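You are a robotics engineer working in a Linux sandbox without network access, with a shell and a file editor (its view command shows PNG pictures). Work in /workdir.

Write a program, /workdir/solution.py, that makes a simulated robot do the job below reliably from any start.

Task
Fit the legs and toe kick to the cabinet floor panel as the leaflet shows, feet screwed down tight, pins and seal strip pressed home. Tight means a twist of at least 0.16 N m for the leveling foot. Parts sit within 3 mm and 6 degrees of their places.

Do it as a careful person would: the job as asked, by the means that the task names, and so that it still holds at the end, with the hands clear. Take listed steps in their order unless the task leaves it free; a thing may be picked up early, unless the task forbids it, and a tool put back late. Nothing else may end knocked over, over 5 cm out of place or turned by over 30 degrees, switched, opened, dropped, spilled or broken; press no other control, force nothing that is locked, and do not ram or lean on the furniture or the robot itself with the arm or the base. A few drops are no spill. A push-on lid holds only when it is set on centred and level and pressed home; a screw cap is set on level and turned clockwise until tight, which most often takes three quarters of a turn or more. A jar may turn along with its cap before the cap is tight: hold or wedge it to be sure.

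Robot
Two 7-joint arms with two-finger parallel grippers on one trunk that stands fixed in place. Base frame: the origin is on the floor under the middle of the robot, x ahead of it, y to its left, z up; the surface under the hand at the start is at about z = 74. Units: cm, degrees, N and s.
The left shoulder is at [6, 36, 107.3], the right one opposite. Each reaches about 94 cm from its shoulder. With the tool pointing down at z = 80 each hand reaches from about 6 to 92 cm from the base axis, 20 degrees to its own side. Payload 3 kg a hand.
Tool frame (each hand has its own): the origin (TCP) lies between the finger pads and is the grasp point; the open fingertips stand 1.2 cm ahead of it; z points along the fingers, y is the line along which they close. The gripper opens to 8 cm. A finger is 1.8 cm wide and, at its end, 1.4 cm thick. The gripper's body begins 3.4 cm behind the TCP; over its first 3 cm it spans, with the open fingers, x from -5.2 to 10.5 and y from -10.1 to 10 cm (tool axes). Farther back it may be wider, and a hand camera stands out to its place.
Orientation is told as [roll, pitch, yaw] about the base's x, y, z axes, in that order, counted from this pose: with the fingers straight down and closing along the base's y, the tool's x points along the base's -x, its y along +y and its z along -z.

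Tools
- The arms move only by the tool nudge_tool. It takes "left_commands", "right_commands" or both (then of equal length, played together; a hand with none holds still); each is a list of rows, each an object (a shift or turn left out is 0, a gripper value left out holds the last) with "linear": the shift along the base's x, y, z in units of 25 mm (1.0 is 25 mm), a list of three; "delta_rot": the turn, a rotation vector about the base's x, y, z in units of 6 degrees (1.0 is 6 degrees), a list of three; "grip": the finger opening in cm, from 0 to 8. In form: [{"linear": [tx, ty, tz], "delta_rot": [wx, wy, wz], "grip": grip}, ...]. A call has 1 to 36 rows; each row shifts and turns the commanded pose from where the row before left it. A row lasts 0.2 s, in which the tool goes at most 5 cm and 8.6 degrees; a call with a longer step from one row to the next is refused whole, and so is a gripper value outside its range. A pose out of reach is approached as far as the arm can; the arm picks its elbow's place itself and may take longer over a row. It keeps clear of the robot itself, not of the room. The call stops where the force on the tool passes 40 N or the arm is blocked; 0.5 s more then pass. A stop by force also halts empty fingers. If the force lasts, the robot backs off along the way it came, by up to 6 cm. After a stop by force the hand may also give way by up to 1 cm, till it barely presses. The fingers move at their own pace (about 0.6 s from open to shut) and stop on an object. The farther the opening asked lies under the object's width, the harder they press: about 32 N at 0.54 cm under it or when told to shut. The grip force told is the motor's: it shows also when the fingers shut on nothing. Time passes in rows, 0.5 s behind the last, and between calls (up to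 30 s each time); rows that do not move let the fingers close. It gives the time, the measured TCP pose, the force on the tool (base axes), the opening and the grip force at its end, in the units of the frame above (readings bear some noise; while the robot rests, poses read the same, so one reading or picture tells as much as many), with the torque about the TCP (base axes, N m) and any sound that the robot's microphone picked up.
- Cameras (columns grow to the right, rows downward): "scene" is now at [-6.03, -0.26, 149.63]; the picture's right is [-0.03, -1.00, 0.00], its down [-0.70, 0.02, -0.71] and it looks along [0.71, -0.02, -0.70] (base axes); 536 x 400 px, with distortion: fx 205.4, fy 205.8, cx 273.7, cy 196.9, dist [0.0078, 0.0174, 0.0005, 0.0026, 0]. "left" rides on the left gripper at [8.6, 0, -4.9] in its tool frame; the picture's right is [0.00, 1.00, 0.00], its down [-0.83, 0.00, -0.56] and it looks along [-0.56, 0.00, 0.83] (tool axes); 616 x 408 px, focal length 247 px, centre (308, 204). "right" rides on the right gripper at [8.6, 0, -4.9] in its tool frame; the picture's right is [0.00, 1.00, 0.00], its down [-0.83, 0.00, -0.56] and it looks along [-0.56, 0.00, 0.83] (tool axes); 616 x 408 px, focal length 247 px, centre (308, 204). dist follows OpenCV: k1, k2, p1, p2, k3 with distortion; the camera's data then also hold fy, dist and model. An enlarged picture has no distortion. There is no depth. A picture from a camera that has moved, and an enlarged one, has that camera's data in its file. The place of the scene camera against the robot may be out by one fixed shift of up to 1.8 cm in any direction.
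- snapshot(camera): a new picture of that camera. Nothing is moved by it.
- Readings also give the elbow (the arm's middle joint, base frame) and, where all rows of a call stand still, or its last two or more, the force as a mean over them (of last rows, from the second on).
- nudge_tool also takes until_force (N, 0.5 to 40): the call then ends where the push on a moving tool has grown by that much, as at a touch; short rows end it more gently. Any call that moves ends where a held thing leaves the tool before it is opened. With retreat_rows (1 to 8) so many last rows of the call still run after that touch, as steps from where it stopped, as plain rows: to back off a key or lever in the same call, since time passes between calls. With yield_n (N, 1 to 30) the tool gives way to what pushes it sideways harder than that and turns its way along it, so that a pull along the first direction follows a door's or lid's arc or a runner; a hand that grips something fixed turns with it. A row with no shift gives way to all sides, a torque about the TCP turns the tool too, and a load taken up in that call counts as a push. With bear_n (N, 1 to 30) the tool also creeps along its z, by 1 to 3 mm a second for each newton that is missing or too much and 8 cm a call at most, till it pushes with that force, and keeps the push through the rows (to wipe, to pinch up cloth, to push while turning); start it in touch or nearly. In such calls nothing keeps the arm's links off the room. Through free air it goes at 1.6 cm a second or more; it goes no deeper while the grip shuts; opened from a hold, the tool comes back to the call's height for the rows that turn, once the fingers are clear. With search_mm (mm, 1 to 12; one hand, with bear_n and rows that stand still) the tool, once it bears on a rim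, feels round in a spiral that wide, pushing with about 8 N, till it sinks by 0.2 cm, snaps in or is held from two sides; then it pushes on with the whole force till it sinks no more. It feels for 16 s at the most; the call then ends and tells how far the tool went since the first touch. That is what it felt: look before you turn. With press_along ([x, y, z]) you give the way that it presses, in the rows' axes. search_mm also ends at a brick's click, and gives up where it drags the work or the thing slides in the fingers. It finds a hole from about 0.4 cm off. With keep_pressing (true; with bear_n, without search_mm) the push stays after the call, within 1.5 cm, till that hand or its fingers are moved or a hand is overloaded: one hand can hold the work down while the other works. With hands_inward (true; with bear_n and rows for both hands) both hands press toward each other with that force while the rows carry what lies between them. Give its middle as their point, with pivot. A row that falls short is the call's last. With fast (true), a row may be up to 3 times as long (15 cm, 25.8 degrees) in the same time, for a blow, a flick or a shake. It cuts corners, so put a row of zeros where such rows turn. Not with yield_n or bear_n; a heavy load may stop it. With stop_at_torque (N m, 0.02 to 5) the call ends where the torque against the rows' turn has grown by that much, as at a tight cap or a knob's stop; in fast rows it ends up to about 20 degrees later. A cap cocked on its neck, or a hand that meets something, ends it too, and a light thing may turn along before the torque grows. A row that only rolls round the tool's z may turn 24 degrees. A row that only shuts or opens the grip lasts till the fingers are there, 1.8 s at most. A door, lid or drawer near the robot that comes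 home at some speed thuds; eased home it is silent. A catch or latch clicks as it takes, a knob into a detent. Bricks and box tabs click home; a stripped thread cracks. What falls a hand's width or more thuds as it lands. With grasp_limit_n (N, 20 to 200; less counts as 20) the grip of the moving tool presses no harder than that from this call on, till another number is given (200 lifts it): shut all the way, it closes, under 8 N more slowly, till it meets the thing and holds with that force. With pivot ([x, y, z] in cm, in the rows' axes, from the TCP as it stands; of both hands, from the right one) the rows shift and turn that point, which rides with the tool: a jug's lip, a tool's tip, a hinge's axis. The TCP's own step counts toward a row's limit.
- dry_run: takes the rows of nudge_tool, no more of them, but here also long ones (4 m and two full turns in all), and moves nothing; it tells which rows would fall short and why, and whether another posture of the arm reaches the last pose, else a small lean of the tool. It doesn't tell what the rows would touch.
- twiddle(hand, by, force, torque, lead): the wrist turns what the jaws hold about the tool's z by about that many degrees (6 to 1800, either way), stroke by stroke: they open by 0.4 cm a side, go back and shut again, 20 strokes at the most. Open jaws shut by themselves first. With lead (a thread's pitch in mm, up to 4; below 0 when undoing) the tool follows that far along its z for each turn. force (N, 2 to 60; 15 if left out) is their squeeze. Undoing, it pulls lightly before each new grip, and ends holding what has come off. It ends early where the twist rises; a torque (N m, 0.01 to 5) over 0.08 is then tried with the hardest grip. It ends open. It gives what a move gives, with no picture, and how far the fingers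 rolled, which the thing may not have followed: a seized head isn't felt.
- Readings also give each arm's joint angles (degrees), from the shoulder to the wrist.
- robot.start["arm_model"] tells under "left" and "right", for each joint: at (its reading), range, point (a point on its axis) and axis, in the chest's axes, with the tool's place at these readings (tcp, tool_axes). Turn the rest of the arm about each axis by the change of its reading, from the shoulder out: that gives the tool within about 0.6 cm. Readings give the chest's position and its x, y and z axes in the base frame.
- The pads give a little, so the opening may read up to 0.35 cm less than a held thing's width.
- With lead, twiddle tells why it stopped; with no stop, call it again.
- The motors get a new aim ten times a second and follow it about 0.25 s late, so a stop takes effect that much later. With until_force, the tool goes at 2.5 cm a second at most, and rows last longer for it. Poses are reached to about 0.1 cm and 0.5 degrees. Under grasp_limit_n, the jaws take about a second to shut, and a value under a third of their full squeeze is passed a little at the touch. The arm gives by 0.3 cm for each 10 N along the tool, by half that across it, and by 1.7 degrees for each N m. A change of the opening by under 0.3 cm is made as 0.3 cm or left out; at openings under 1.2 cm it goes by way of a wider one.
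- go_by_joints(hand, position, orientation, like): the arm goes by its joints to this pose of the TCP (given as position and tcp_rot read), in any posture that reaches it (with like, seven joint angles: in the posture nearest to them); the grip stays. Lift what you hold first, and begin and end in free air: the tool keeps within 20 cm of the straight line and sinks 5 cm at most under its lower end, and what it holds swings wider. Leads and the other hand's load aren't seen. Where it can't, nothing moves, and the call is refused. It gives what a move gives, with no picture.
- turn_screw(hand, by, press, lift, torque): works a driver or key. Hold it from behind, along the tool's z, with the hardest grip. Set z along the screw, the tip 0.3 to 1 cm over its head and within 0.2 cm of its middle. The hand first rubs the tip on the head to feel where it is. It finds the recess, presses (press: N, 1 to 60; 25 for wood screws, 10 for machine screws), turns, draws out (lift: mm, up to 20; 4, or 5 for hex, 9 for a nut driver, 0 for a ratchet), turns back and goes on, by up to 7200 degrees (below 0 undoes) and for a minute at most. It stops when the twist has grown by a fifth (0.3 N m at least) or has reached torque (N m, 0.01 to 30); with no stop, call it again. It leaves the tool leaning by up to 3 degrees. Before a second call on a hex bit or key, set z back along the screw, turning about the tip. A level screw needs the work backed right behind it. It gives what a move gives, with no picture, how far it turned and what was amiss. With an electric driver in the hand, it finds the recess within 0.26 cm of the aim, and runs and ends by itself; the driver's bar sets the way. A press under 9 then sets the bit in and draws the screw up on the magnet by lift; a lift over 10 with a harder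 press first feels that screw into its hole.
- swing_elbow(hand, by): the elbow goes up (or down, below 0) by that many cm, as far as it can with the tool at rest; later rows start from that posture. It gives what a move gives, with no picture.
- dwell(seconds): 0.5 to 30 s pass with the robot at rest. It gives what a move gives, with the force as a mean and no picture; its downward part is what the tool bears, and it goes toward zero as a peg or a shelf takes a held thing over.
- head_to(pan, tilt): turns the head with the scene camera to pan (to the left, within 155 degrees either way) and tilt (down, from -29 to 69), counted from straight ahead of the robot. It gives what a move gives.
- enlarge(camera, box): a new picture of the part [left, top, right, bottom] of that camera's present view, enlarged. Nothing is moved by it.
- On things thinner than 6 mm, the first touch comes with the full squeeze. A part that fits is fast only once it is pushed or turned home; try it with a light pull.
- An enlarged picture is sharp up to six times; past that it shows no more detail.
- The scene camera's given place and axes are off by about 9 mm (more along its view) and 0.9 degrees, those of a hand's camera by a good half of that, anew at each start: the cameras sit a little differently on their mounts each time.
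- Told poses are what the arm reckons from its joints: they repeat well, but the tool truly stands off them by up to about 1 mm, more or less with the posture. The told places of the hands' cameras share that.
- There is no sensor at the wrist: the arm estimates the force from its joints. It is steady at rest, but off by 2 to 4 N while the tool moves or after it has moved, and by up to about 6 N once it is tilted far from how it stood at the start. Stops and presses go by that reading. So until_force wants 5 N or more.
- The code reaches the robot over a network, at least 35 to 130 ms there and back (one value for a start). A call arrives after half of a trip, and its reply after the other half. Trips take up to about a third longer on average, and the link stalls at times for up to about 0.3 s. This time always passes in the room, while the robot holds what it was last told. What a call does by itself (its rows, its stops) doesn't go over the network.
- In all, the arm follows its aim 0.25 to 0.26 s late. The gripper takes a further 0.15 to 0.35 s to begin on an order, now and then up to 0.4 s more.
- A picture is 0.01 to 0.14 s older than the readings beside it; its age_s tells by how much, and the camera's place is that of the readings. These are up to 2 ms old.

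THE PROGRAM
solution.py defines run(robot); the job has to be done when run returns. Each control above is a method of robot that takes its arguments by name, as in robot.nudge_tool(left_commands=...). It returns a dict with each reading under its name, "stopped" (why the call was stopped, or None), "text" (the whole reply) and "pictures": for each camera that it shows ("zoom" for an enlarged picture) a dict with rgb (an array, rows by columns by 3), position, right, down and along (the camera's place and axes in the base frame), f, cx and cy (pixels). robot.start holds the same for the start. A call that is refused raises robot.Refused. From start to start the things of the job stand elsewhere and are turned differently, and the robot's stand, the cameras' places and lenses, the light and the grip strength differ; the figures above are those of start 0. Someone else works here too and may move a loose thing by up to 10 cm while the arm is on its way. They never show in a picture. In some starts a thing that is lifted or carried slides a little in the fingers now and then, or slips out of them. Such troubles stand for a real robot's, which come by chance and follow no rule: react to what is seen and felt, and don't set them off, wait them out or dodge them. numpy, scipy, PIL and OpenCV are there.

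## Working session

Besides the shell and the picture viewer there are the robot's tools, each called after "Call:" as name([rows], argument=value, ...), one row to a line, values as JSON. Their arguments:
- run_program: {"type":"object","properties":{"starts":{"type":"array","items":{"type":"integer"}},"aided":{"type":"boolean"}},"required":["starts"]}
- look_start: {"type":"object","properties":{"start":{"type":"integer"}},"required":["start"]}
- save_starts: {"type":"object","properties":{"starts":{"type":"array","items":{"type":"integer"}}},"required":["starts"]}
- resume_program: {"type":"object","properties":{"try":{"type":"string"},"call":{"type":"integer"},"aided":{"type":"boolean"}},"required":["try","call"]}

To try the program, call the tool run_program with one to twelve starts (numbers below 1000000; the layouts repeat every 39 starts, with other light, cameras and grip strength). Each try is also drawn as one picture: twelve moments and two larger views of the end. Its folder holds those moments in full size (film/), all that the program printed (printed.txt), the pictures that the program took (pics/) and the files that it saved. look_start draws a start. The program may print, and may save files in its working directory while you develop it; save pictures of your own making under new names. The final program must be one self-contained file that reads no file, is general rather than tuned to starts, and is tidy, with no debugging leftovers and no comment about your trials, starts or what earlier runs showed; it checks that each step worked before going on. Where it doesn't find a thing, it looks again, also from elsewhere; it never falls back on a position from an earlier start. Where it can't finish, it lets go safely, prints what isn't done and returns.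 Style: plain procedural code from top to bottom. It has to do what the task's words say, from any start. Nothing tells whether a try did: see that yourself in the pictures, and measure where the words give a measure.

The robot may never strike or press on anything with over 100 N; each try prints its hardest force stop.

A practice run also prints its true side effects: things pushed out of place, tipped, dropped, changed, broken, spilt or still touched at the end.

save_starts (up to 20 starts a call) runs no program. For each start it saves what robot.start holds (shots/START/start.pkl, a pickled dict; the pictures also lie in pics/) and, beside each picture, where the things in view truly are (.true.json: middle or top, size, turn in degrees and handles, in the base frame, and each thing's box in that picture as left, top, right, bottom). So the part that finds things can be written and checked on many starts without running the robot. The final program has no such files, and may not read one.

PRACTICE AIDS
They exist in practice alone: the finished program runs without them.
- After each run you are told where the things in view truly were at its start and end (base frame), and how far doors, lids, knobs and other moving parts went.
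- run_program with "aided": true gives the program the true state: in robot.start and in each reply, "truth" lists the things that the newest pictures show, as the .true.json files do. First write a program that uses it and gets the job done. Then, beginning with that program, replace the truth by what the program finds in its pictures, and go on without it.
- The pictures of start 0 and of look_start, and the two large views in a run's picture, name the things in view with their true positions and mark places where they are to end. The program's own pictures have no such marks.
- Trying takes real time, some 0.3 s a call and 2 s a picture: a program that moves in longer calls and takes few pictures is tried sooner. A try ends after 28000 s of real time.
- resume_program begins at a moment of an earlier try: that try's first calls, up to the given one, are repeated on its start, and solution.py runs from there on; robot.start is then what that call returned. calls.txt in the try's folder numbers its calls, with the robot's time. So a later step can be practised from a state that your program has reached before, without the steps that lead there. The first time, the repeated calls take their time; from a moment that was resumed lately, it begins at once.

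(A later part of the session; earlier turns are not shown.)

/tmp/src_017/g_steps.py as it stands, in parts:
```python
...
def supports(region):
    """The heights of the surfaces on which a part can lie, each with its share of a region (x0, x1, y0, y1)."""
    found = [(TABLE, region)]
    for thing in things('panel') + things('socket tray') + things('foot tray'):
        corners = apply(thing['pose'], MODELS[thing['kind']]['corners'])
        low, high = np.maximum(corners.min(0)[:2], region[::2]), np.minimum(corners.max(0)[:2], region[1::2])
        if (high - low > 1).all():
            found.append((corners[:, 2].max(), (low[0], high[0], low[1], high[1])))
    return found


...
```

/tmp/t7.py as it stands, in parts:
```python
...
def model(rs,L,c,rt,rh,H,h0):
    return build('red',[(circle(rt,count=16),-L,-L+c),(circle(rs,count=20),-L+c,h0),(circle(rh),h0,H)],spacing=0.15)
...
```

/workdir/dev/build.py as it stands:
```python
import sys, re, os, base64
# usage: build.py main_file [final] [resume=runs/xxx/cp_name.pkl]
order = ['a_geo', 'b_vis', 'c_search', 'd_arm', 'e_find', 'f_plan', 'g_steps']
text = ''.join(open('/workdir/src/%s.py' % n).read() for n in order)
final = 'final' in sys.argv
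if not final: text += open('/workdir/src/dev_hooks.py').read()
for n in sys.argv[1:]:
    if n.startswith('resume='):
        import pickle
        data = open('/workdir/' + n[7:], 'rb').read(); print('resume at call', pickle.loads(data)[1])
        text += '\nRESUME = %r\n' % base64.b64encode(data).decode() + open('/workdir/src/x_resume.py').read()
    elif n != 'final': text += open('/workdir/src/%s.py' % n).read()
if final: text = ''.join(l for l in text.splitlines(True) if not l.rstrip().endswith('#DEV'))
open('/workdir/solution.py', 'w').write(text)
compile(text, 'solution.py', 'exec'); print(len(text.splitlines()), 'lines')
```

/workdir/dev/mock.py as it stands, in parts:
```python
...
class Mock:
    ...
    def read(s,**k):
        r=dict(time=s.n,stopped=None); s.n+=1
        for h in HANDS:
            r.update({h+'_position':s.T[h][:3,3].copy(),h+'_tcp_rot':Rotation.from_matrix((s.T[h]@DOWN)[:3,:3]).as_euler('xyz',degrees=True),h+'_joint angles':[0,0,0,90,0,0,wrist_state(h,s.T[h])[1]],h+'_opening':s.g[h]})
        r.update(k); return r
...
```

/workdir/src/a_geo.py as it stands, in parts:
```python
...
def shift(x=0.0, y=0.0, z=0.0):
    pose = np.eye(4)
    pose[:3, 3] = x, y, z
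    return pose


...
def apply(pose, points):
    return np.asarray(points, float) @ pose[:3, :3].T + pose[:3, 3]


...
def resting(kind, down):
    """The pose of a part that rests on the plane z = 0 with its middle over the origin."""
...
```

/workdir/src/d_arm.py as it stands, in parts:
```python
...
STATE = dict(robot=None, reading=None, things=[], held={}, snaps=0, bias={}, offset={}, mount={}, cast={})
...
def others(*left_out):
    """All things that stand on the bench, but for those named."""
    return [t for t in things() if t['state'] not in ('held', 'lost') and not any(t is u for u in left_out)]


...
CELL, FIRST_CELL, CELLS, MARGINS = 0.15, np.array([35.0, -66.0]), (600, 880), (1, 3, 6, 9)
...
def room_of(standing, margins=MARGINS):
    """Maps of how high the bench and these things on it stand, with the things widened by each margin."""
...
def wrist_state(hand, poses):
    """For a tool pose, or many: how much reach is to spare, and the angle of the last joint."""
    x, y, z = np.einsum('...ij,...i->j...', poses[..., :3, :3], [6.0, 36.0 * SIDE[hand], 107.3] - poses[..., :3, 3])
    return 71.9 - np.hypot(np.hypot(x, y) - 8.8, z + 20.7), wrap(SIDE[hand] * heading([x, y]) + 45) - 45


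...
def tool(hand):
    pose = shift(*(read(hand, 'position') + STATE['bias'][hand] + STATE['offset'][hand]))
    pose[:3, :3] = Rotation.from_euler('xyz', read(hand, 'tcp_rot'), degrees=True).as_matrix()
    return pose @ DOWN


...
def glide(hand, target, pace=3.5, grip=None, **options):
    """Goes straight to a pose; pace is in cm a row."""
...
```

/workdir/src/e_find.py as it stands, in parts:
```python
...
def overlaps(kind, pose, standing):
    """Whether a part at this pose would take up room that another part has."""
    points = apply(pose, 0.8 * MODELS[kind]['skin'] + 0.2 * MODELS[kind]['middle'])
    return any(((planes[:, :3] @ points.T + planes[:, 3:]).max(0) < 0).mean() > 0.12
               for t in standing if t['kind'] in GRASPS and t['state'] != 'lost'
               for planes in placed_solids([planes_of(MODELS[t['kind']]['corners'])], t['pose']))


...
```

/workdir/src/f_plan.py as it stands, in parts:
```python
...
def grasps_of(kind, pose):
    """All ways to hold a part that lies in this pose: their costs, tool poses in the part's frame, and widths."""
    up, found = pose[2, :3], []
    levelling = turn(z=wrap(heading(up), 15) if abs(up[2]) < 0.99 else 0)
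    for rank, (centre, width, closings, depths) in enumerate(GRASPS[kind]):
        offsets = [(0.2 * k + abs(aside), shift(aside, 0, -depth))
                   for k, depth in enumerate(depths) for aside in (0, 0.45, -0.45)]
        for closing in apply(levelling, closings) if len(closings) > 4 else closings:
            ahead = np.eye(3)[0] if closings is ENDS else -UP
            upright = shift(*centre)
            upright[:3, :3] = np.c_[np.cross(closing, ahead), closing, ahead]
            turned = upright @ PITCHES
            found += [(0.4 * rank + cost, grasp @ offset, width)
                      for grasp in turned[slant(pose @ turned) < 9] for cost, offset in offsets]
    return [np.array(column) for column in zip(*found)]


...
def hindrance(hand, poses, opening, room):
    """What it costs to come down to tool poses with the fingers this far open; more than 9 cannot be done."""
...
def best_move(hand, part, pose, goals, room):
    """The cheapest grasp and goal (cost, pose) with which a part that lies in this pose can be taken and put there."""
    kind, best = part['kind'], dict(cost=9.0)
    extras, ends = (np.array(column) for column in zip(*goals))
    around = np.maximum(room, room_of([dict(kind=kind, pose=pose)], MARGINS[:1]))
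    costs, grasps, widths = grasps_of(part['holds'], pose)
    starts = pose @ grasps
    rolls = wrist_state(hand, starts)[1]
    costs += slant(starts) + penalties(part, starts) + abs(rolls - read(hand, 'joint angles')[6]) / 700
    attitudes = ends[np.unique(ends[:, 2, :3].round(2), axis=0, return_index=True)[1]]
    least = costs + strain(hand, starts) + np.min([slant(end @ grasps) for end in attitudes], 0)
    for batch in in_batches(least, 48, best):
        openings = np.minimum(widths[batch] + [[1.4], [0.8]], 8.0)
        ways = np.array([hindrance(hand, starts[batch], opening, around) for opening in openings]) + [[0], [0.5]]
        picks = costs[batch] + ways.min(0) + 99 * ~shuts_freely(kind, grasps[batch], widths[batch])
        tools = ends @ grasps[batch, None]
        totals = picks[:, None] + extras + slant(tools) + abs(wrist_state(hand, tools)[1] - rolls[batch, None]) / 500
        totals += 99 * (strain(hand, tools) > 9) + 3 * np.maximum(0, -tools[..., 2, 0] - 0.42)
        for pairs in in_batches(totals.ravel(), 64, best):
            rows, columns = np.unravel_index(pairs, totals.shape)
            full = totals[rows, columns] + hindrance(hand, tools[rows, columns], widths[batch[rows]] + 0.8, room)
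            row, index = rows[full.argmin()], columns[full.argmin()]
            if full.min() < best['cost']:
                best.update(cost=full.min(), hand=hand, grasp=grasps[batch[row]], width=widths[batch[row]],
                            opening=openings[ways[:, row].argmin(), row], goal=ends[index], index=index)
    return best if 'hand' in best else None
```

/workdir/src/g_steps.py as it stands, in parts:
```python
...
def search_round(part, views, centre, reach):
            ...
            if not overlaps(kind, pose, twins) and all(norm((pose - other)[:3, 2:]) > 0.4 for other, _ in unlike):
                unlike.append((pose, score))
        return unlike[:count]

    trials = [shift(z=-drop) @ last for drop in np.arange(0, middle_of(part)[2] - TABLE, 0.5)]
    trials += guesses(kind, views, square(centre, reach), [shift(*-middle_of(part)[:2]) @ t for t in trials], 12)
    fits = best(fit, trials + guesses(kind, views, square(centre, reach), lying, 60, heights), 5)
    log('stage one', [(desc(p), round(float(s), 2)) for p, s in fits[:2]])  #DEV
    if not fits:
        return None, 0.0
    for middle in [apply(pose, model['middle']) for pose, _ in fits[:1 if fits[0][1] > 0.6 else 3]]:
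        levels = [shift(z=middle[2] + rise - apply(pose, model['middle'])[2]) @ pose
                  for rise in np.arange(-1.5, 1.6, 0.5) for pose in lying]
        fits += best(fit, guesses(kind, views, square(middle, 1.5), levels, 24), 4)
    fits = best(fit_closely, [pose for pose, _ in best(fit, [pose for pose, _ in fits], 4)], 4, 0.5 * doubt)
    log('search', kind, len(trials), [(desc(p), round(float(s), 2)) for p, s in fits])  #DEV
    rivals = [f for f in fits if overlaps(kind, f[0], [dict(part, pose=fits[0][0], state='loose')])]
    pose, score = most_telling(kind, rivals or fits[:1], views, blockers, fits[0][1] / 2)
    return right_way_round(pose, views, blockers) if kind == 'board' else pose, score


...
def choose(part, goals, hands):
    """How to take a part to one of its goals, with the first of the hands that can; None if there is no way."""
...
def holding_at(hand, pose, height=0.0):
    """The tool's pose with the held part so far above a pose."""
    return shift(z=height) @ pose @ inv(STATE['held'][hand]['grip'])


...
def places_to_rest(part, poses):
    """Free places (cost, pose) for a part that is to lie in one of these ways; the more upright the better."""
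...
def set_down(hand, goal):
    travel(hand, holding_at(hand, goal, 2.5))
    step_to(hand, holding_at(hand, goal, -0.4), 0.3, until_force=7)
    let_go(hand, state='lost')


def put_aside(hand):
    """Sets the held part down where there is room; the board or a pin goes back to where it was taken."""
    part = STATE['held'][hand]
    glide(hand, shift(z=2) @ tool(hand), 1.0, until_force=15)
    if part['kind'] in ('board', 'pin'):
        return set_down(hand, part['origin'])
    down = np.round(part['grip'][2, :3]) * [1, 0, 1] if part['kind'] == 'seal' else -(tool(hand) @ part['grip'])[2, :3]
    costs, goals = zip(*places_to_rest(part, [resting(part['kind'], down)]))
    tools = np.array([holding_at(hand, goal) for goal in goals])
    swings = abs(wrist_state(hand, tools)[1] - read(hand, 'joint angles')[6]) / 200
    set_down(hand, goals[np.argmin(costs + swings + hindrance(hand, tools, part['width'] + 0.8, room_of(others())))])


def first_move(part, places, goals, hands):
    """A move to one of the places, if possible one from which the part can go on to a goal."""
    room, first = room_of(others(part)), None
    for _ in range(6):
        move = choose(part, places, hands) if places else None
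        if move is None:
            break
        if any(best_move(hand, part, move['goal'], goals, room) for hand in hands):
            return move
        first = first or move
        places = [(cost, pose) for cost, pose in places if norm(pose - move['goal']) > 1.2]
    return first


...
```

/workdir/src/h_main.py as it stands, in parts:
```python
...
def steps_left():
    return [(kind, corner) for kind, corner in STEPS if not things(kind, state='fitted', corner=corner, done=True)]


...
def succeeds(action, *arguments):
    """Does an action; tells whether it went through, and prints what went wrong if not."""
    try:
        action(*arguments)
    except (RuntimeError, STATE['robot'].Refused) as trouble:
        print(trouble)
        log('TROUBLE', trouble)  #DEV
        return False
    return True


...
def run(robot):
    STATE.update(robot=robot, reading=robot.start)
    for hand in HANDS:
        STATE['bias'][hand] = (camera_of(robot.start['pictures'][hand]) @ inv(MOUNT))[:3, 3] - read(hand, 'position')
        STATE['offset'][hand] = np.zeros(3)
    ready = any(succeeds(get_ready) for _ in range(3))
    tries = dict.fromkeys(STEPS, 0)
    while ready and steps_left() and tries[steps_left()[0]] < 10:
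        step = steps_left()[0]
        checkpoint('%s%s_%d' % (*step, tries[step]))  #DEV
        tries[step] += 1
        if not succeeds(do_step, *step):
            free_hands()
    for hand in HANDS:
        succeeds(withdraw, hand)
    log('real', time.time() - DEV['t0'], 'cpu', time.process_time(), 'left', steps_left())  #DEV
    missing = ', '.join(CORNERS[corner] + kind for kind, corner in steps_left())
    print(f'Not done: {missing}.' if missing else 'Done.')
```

```bash
cd /workdir; cat dev/mock.py
```

```text
# logic test with a kinematic stand-in for the robot and for vision; troubles are thrown in at random
exec(open('/workdir/dev/off2.py').read())
import random, io, traceback
seed=int(sys.argv[1]); P=float(sys.argv[2]); random.seed(seed)
DEV['log']=open('/tmp/mock%d.log'%seed,'w'); checkpoint=lambda n: log('CP',n)
dev_call=lambda *a:None; truth_of=lambda p:None
class Mock:
    class Refused(Exception): pass
    def __init__(s):
        s.T={h:posture([48,38*SIDE[h],103],0) for h in HANDS}; s.g={h:8.0 for h in HANDS}; s.n=0; s.width=0
        s.start=dict(s.read(),pictures={h:dict(zip(('right','down','along','position'),(s.T[h]@MOUNT)[:3].T)) for h in HANDS})
    def read(s,**k):
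        r=dict(time=s.n,stopped=None); s.n+=1
        for h in HANDS:
            r.update({h+'_position':s.T[h][:3,3].copy(),h+'_tcp_rot':Rotation.from_matrix((s.T[h]@DOWN)[:3,:3]).as_euler('xyz',degrees=True),h+'_joint angles':[0,0,0,90,0,0,wrist_state(h,s.T[h])[1]],h+'_opening':s.g[h]})
        r.update(k); return r
    def nudge_tool(s,left_commands=None,right_commands=None,**o):
        k={}
        for h,rows in (('left',left_commands),('right',right_commands)):
            if rows is None: continue
            assert 1<=len(rows)<=36
            if o.get('until_force',0) in (24,38): k['heard']='snap'; rows=[dict(linear=[0,0,-1/2.5])]
            if o.get('until_force') in (9,8,14) and random.random()<P: rows=rows[:1]
            for r in rows:
                l=np.array(r.get('linear',[0,0,0]))*2.5; w=np.array(r.get('delta_rot',[0,0,0]))*6
                assert norm(l)<=5 and norm(w)<=8.6,(l,w)
                s.T[h]=shift(*(s.T[h][:3,3]+l))@turn(*w)@shift(*-s.T[h][:3,3])@s.T[h]
                if 'grip' in r: assert 0<=r['grip']<=8; s.g[h]=r['grip'] or s.width; s.width*=r['grip']>0
                assert wrist_state(h,s.T[h])[0]>-0.3,('reach',s.T[h][:3,3])
            if h in STATE['held'] and random.random()<P/8: k['stopped']='the held thing left the tool'
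        return s.read(**k)
    def twiddle(s,**k): return s.read(stopped='torque' if random.random()>P else 'other')
    def dry_run(s,**k): return dict(text='')
    def go_by_joints(s,**k): return s.read()
robot=Mock()
_take=take
def take(part,move): robot.width=move['width'] if random.random()>P/2 else 0; _take(part,move)
def look(hand):
    for holder, part in STATE['held'].items(): part['pose'] = tool(holder) @ part['grip']
def fit_group(*a,**k): return np.eye(4), (0.6 if random.random()>P/2 else 0.1)
def fit_closely(kind,pose,*a,**k): return pose,(0.6 if random.random()>P/2 else 0.1)
def search_panel(v): return panel()['pose'],0.6
def search_round(part,views,centre,reach):
    kind=part['kind']
    if 'corner' in part and norm(part['pose'][:3,3]-place_of(kind,part['corner'])[:3,3])<0.5: return part['pose'],0.6
    for _ in range(100):
        spot=random.choice(free_spots(part)); down=random.choice(DOWNS[kind]) if kind not in LONG else (0,0,-1)
        p=shift(*spot)@shift(random.uniform(-2,2),random.uniform(-2,2))@turn(z=random.uniform(0,360) if kind not in LONG else 90)@resting(kind,down)
        if kind in LONG: p=HOME[kind]
        if not overlaps(kind,p,others(part)): break
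    log('LIES',kind,down,desc(p)); return p,0.6
def get_ready():
    s,n=pickle.load(open('/workdir/runs/012_start%d/cp_socket0.pkl'%random.choice((2,4,5)),'rb'))
    for t in s['things']: add(t['kind'],t['pose'],t['state'])
    global HOME; HOME={k:things(k)[0]['pose'] for k in LONG}
t=time.time(); run(robot); print('calls',robot.n,'s',round(time.time()-t))
```

```bash
cd /workdir; python3 - <<'E'
p='/workdir/src/f_plan.py'
s=open(p).read()
old='''    kind, best = part['kind'], dict(cost=9.0)
    extras, ends = (np.array(column) for column in zip(*goals))
    around = np.maximum(room, room_of([dict(kind=kind, pose=pose)], MARGINS[:1]))
    costs, grasps, widths = grasps_of(part['holds'], pose)
'''
new='''    kind, best, holds = part['kind'], dict(cost=9.0), grasps_of(part['holds'], pose)
    if not (holds and goals):
        return None
    costs, grasps, widths = (np.array(column) for column in zip(*holds))
    extras, ends = (np.array(column) for column in zip(*goals))
    around = np.maximum(room, room_of([dict(kind=kind, pose=pose)], MARGINS[:1]))
'''
assert old in s; s=s.replace(old,new)
old='''    return [np.array(column) for column in zip(*found)]
'''
assert old in s; s=s.replace(old,'    return found\n')
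s=s.replace('''"""All ways to hold a part that lies in this pose: their costs, tool poses in the part's frame, and widths."""''','''"""All ways to hold a part that lies in this pose: each a cost, a tool pose in the part's frame, and a width."""''')
open(p,'w').write(s)
p='/workdir/src/g_steps.py'
s=open(p).read()
old="        move = choose(part, places, hands) if places else None\n"
assert old in s; s=s.replace(old,"        move = choose(part, places, hands)\n")
old=s[s.index("def put_aside(hand):"):s.index("def first_move(")]
new='''def put_aside(hand):
    """Sets the held part down where there is room; failing that, and the board or a pin always, where it was taken."""
    part = STATE['held'][hand]
    glide(hand, shift(z=2) @ tool(hand), 1.0, until_force=15)
    down = np.round(part['grip'][2, :3]) * [1, 0, 1] if part['kind'] == 'seal' else -(tool(hand) @ part['grip'])[2, :3]
    places = [] if part['kind'] in ('board', 'pin') else places_to_rest(part, [resting(part['kind'], down)])
    costs, goals = zip(*places or [(0.0, part['origin'])])
    tools = np.array([holding_at(hand, goal) for goal in goals])
    swings = abs(wrist_state(hand, tools)[1] - read(hand, 'joint angles')[6]) / 200
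    set_down(hand, goals[np.argmin(costs + swings + hindrance(hand, tools, part['width'] + 0.8, room_of(others())))])


'''
s=s.replace(old,new)
open(p,'w').write(s)
E
grep -n "grasps_of" src/*.py dev/*.py | grep -v "^dev/old"
sed -e "s/down=random.choice(DOWNS\[kind\]) if kind not in LONG else (0,0,-1)/down=random.choice(DOWNS[kind]) if kind!='board' or random.random()<0.2 else (0,0,-1)/" \
    -e "s/        if kind in LONG: p=HOME\[kind\]/        if kind in LONG: p=shift(random.uniform(66,78),random.uniform(-40,-20),TABLE)@turn(z=random.uniform(70,110)+random.choice((0,180)))@resting(kind,down)\n        elif random.random()<0.5: p=shift(random.uniform(53,97),random.uniform(-48,48),0)@shift(-p[0,3],-p[1,3])@p\n        p=shift(z=-clearance(p,MODELS[kind]['skin'],room_of(others(part),[0])[0]))@p/" \
    -e "s/^t=time.time(); run(robot);/DOWNS['seal']+=[(-1,0,0)]\nt=time.time(); run(robot);/" dev/mock.py > dev/mock2.py
sed -i "s/if h in STATE\['held'\] and random.random()<P\/8/if h in STATE['held'] and random.random()<(P\/8 if STATE['held'][h]['kind'] not in LONG else P\/1.5)/" dev/mock2.py
cd /workdir; (for s in 1 2 3 4 5 6; do timeout 250 python3 dev/mock2.py $s 0.15 > /tmp/mk$s.txt 2>&1; done) & (for s in 7 8 9 10 11 12; do timeout 250 python3 dev/mock2.py $s 0.15 > /tmp/mk$s.txt 2>&1; done) & sleep 560; for s in $(seq 1 12); do echo "-- $s $(wc -l < /tmp/mk$s.txt)"; tail -3 /tmp/mk$s.txt | cut -c1-200; done
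```

```text
src/f_plan.py:35:def grasps_of(kind, pose):
src/f_plan.py:93:    kind, best, holds = part['kind'], dict(cost=9.0), grasps_of(part['holds'], pose)
dev/final_019.py:992:def grasps_of(kind, pose):
dev/final_019.py:1052:    costs, grasps, widths = grasps_of(kind, pose)
-- 1 10
the clip slipped out of the fingers
Not done: far left clip, far right clip, far left foot, far right foot, near left foot, near right foot, board, seal.
calls 335 s 62
-- 2 9
the clip did not come to lie between the fingers
Not done: far right clip, far left foot, far right foot, near left foot, near right foot, board, seal.
calls 403 s 30
-- 3 17
the seal slipped out of the fingers
Not done: seal.
calls 449 s 10
-- 4 19
the seal could not be passed to the other hand
Done.
calls 583 s 32
-- 5 11
the board slipped out of the fingers
Done.
calls 435 s 10
-- 6 25
the seal could not be passed to the other hand
Not done: seal.
calls 587 s 46
-- 7 14
the seal did not come to lie between the fingers
Not done: seal.
calls 416 s 11
-- 8 11
the board is not where it was
Done.
calls 430 s 10
-- 9 19
the board slipped out of the fingers
Not done: board, seal.
calls 549 s 38
-- 10 11
the clip is not where it was
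Done.
calls 509 s 69
-- 11 20
the seal slipped out of the fingers
Not done: seal.
calls 597 s 64
-- 12 20
the seal could not be passed to the other hand
Done.
calls 649 s 61
```

```bash
cd /workdir; for s in 1 2 3 7 9; do echo "-- $s"; sort /tmp/mk$s.txt | uniq -c | sort -rn | head -4 | cut -c1-120; done; grep -v "^\[.*\]     " /tmp/mock1.log | tail -32 | cut -c1-150; 
(for s in $(seq 13 32); do timeout 200 python3 dev/mock2.py $s 0.1 > /tmp/mk$s.txt 2>&1; done) & (for s in $(seq 33 52); do timeout 200 python3 dev/mock2.py $s 0.22 > /tmp/mk$s.txt 2>&1; done) & sleep 540; grep -l Traceback /tmp/mk*.txt; ls /tmp/mk*.txt | wc -l
```

```text
-- 1
      2 the socket is not where it was
      1 the socket did not come to lie between the fingers
      1 the pin is not where it was
      1 the leg is not where it was
-- 2
      4 the clip did not come to lie between the fingers
      1 the pin slipped out of the fingers
      1 the clip slipped out of the fingers
      1 the clip is not where it was
-- 3
      6 the seal could not be passed to the other hand
      4 the seal slipped out of the fingers
      2 the seal did not come to lie between the fingers
      1 the socket is not where it was
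-- 7
      4 the seal slipped out of the fingers
      3 the seal did not come to lie between the fingers
      3 the seal could not be passed to the other hand
      1 the seal is not where it was
-- 9
      8 the board slipped out of the fingers
      2 the leg is not where it was
      2 the board lies where no hand can get at it
      1 the leg slipped out of the fingers
[0 313] choose clip right cost 7.445 [ 88.9 -31.   75.9  43.8  18.7 -19.5   0. ] [ 63.5   0.2  82.1  90.  -40.    0.    0. ] open 3.4 at [ 3.47 -0.   
[0 313] dry 
[0 313] choose clip right cost 7.535 [ 88.9 -31.   75.9  43.8  18.7 -19.5   0. ] [ 63.4   0.1  82.1 150.  -20.  -34.6   0. ] open 3.4 at [ 3.47 -0.   
[0 313] dry 
[0 313] choose clip right cost 7.657 [ 88.9 -31.   75.9  43.8  18.7 -19.5   0. ] [ 77.1 -43.4  80.3  60.  -34.6  20.    0. ] open 3.4 at [ 3.47 -0.   
[0 313] dry 
[0 313] choose clip right cost 7.659 [ 88.9 -31.   75.9  43.8  18.7 -19.5   0. ] [ 63.6  -0.1  82.1 -30.   20.   34.6  -0. ] open 3.4 at [ 3.47 -0.   
[0 313] dry 
[0 313] choose clip right cost 7.748 [ 88.9 -31.   75.9  43.8  18.7 -19.5   0. ] [ 76.9 -43.4  80.3 120.  -34.6 -20.    0. ] open 3.4 at [ 3.47 -0.   
[0 313] dry 
[0 313] choose clip right cost 7.849 [ 88.9 -31.   75.9  43.8  18.7 -19.5   0. ] [ 62.   -5.8  82.1  90.  -40.    0.    0. ] open 3.4 at [ 3.47 -0.   
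[0 313] dry 
[0 314] refit clip by [0. 0. 0.] [ 0. -0. -0.] score 0.6
[0 320] TROUBLE the clip slipped out of the fingers
[0 321] CP clip2_9
[0 324] refit work by [0. 0. 0.] [0. 0. 0.] score 0.6
[0 324] LIES clip (-0.39, 0, 0.92) [61.89  1.68 77.76] yaw -22.6 lean 157.0
[0 324] found again clip [61.89  1.68 77.76] yaw -22.6 lean 157.0 0.6 None
[0 324] choose clip right cost 7.386 [ 62.6   1.1  78.  -34.2  29.2  31.6  -0. ] [ 75.8 -44.5  77.8  26.7  24.8 -14.9   0. ] open 5.7 at [0.92 0.25 0.
[0 324] dry 
[0 324] choose clip right cost 7.415 [ 62.6   1.1  78.  -34.2  29.2  31.6  -0. ] [ 62.   -0.2  79.6  -3.3  14.  -25.3   0. ] open 5.7 at [0.92 0.25 0.
[0 324] dry 
[0 324] choose clip right cost 7.426 [ 62.3   1.4  78.  144.4  15.1  10.9  -0. ] [ 61.9  -4.2  79.2  83.  -50.4 -11.    0. ] open 5.7 at [ 0.53  0.14 
[0 324] dry 
[0 324] choose clip right cost 7.489 [ 62.6   1.1  78.  -34.2  29.2  31.6  -0. ] [ 77.2 -45.   77.8  86.7  25.3  14.   -0. ] open 5.7 at [0.92 0.25 0.
[0 324] dry 
[0 324] choose clip right cost 7.625 [ 62.6   1.1  78.  -34.2  29.2  31.6  -0. ] [63.7 -1.5 79.6 86.7 25.3 14.  -0. ] open 5.7 at [0.92 0.25 0.16]
[0 324] dry 
[0 324] choose clip right cost 8.058 [ 62.6   1.1  78.  -34.2  29.2  31.6  -0. ] [ 64.7   1.   79.6 206.7 -24.8  14.9   0. ] open 5.7 at [0.92 0.25 0.
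[0 324] dry 
[0 325] refit clip by [0. 0. 0.] [0. 0. 0.] score 0.6
[0 334] real 61.91 cpu 50.471 left [('clip', 2), ('clip', 3), ('foot', 2), ('foot', 3), ('foot', 0), ('foot', 1), ('board', None), ('seal', None)]
/tmp/mk35.txt
/tmp/mk40.txt
44
```

```bash
cd /workdir; for s in 35 40; do grep -A30 Traceback /tmp/mk$s.txt | grep -v "^    \|\^" | cut -c1-170; done; sleep 200; grep -l Traceback /tmp/mk*.txt; ls /tmp/mk*.txt | wc -l
```

```text
Traceback (most recent call last):
  File "/workdir/dev/mock2.py", line 59, in <module>
  File "/workdir/src/h_main.py", line 92, in run
  File "/workdir/src/h_main.py", line 66, in succeeds
  File "/workdir/src/h_main.py", line 49, in do_step
  File "/workdir/src/g_steps.py", line 564, in set_in
  File "/workdir/src/g_steps.py", line 564, in <genexpr>
  File "/workdir/src/g_steps.py", line 548, in insert
  File "/workdir/src/g_steps.py", line 466, in lower
  File "/workdir/src/d_arm.py", line 209, in step_to
  File "/workdir/src/d_arm.py", line 174, in play
Traceback (most recent call last):
  File "/workdir/dev/mock2.py", line 59, in <module>
  File "/workdir/src/h_main.py", line 92, in run
  File "/workdir/src/h_main.py", line 66, in succeeds
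  File "/workdir/src/h_main.py", line 49, in do_step
  File "/workdir/src/g_steps.py", line 564, in set_in
  File "/workdir/src/g_steps.py", line 564, in <genexpr>
  File "/workdir/src/g_steps.py", line 545, in insert
  File "/workdir/src/g_steps.py", line 491, in lower_pin
  File "/workdir/src/d_arm.py", line 209, in step_to
  File "/workdir/src/d_arm.py", line 174, in play
/tmp/mk35.txt
/tmp/mk40.txt
/tmp/mk46.txt
48
```

```bash
cd /workdir; for s in 35 40 46; do tail -2 /tmp/mk$s.txt | cut -c1-200; tail -5 /tmp/mock$s.log | cut -c1-170; done
```

```text
           ^^^^^^^^^^^^^^^^^^^^^^^^^^^^^
AssertionError: ('reach', array([69.549, 11.21 , 79.279]))
[0 96] refit work by [0. 0. 0.] [0. 0. 0.] score 0.6
[0 99] lowered [0.    0.    1.136] [-0. -0. -0.]
[0 100] searched [0.    0.    1.136]
[0 101] held socket by [ 0.294 -0.     0.095] [  0. -36.  -0.] score 0.57
[0 101] refit work by [0. 0. 0.] [0. 0. 0.] score 0.6
           ^^^^^^^^^^^^^^^^^^^^^^^^^^^^^
AssertionError: ('reach', array([69.9  , -7.251, 79.845]))
[0 122] refit pin by [0. 0. 0.] [ 0. -0. -0.] score 0.6
[0 127] held pin by [0.227 0.    0.054] [  0. -27.  -0.] score 0.57
[0 127] in place socket 3 [0. 0. 0.] yaw 0.0 lean 0.0 score 0.6 None
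[0 127] refit work by [0. 0. 0.] [0. 0. 0.] score 0.6
[0 127] in place socket 3 [0. 0. 0.] yaw 0.0 lean 0.0 score 0.6 None
           ^^^^^^^^^^^^^^^^^^^^^^^^^^^^^
AssertionError: ('reach', array([60.74 ,  5.023, 87.523]))
[0 272] CP foot2_0
[0 272] choose foot right cost 0.027 [ 58.9 -33.7  78.1 -24.7  -0.2  -0.    0. ] [68.8 11.2 85.  15.   0.  -0.   0. ] open 6.15 at [0.   0.   1.45]
[0 273] refit foot by [0. 0. 0.] [-0.  0. -0.] score 0.6
[0 278] held foot by [ 0.294 -0.     0.095] [  0. -36.   0.] score 0.57
[0 278] refit work by [0. 0. 0.] [0. 0. 0.] score 0.6
```

```bash
cd /workdir; grep -h "slipped" runs/01[2-9]_*/printed.txt runs/02[345]_*/printed.txt 2>/dev/null | sort | uniq -c; ls -d runs/01[2-9]_* runs/02[345]_* | wc -l; grep -l "board slipped" runs/*/printed.txt runs/*/log.txt; grep -h "not where it was" runs/01[2-9]_*/printed.txt runs/02[345]_*/printed.txt | sort | uniq -c; cat src/x_drop.py
```

```text
      1 the clip slipped out of the fingers
      2 the foot slipped out of the fingers
     13 the leg slipped out of the fingers
      4 the pin slipped out of the fingers
      4 the seal slipped out of the fingers
      2 the socket slipped out of the fingers
65
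      7 the board is not where it was
      7 the clip is not where it was
      5 the seal is not where it was


# practice harness: lets parts fall in mid carry to exercise the recovery
import random
DROP_KINDS = ['socket', 'pin', 'pin', 'leg', 'clip', 'foot', 'foot', 'seal']
PLAN, GIVEN_UP = {}, []
_play, _do_step, _run, _steps_left, _line_up = play, do_step, run, steps_left, line_up
def line_up(hand, corner, yaw):
    DEV['armed'] = PLAN.pop((STATE['held'][hand]['kind'], corner), None)
    return _line_up(hand, corner, yaw)
def play(hand, rows, **options):
    share = DEV.get('armed')
    if share is not None and hand in STATE['held']:
        DEV['armed'] = None
        k = int(share * (len(rows) - 1)); load = STATE['held'].pop(hand)
        rows = [dict(r) for r in rows[:k + 3]]; rows[max(k - 1, 0)]['grip'] = min(load['width'] + 1.2, 8)
        _play(hand, rows)
        load.update(pose=tool(hand) @ load['grip'], state='lost')
        log('DROPPED', load['kind'], desc(load['pose']))
        raise RuntimeError(f"test drop of the {load['kind']}")
    return _play(hand, rows, **options)
COUNT = {}
def do_step(kind, corner):
    COUNT[kind, corner] = COUNT.get((kind, corner), 0) + 1
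    if COUNT[kind, corner] > 8 and kind in ('pin', 'foot'):
        log('GIVEN UP', kind, corner); print('given up', kind, corner); GIVEN_UP.append((kind, corner))
        for t in things(kind):
            if t.get('strayed') and t['state'] == 'loose' or t['state'] == 'fitted' and not t['done']: t['state'] = 'fixed'
        STATE['things'] = [t for t in things() if not (t['kind'] == kind and t['state'] == 'lost')]
        return
    _do_step(kind, corner)
def steps_left(): return [s for s in _steps_left() if s not in GIVEN_UP]
def run(robot):
    rng = random.Random(int(robot.start['pictures']['scene']['rgb'].sum()))
    for kind in DROP_KINDS:
        PLAN[rng.choice([s for s in STEPS if s[0] == kind and s not in PLAN])] = rng.uniform(0.15, 1.0)
    log('PLAN', PLAN)
    _run(robot)
```

```bash
cd /workdir; pkill -f mock2.py; sleep 1; pkill -f mock2.py; python3 - <<'E'
p='/workdir/src/g_steps.py'
s=open(p).read()
old='''    if not fits:
        return None, 0.0
    for middle in [apply(pose, model['middle']) for pose, _ in fits[:1 if fits[0][1] > 0.6 else 3]]:
'''
new='''    for middle in [apply(pose, model['middle']) for pose, _ in fits[:1 if fits and fits[0][1] > 0.6 else 3]]:
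'''
assert old in s; s=s.replace(old,new)
old='''    rivals = [f for f in fits if overlaps(kind, f[0], [dict(part'''
assert old in s; s=s.replace(old,"    if not fits:\n        return None, 0.0\n"+old)
open(p,'w').write(s)
p='/workdir/src/h_main.py'
s=open(p).read()
s=s.replace("except (RuntimeError, STATE['robot'].Refused) as trouble:","except (RuntimeError, ValueError, STATE['robot'].Refused) as trouble:")
s=s.replace("tries[steps_left()[0]] < 10:","tries[steps_left()[0]] < 14:")
open(p,'w').write(s)
E
python3 dev/build.py h_main; python3 dev/mock.py 2 0.05 | tail -2; ps aux | grep -c mock
```

```text
1946 lines
Done.
calls 318 s 6
3
```

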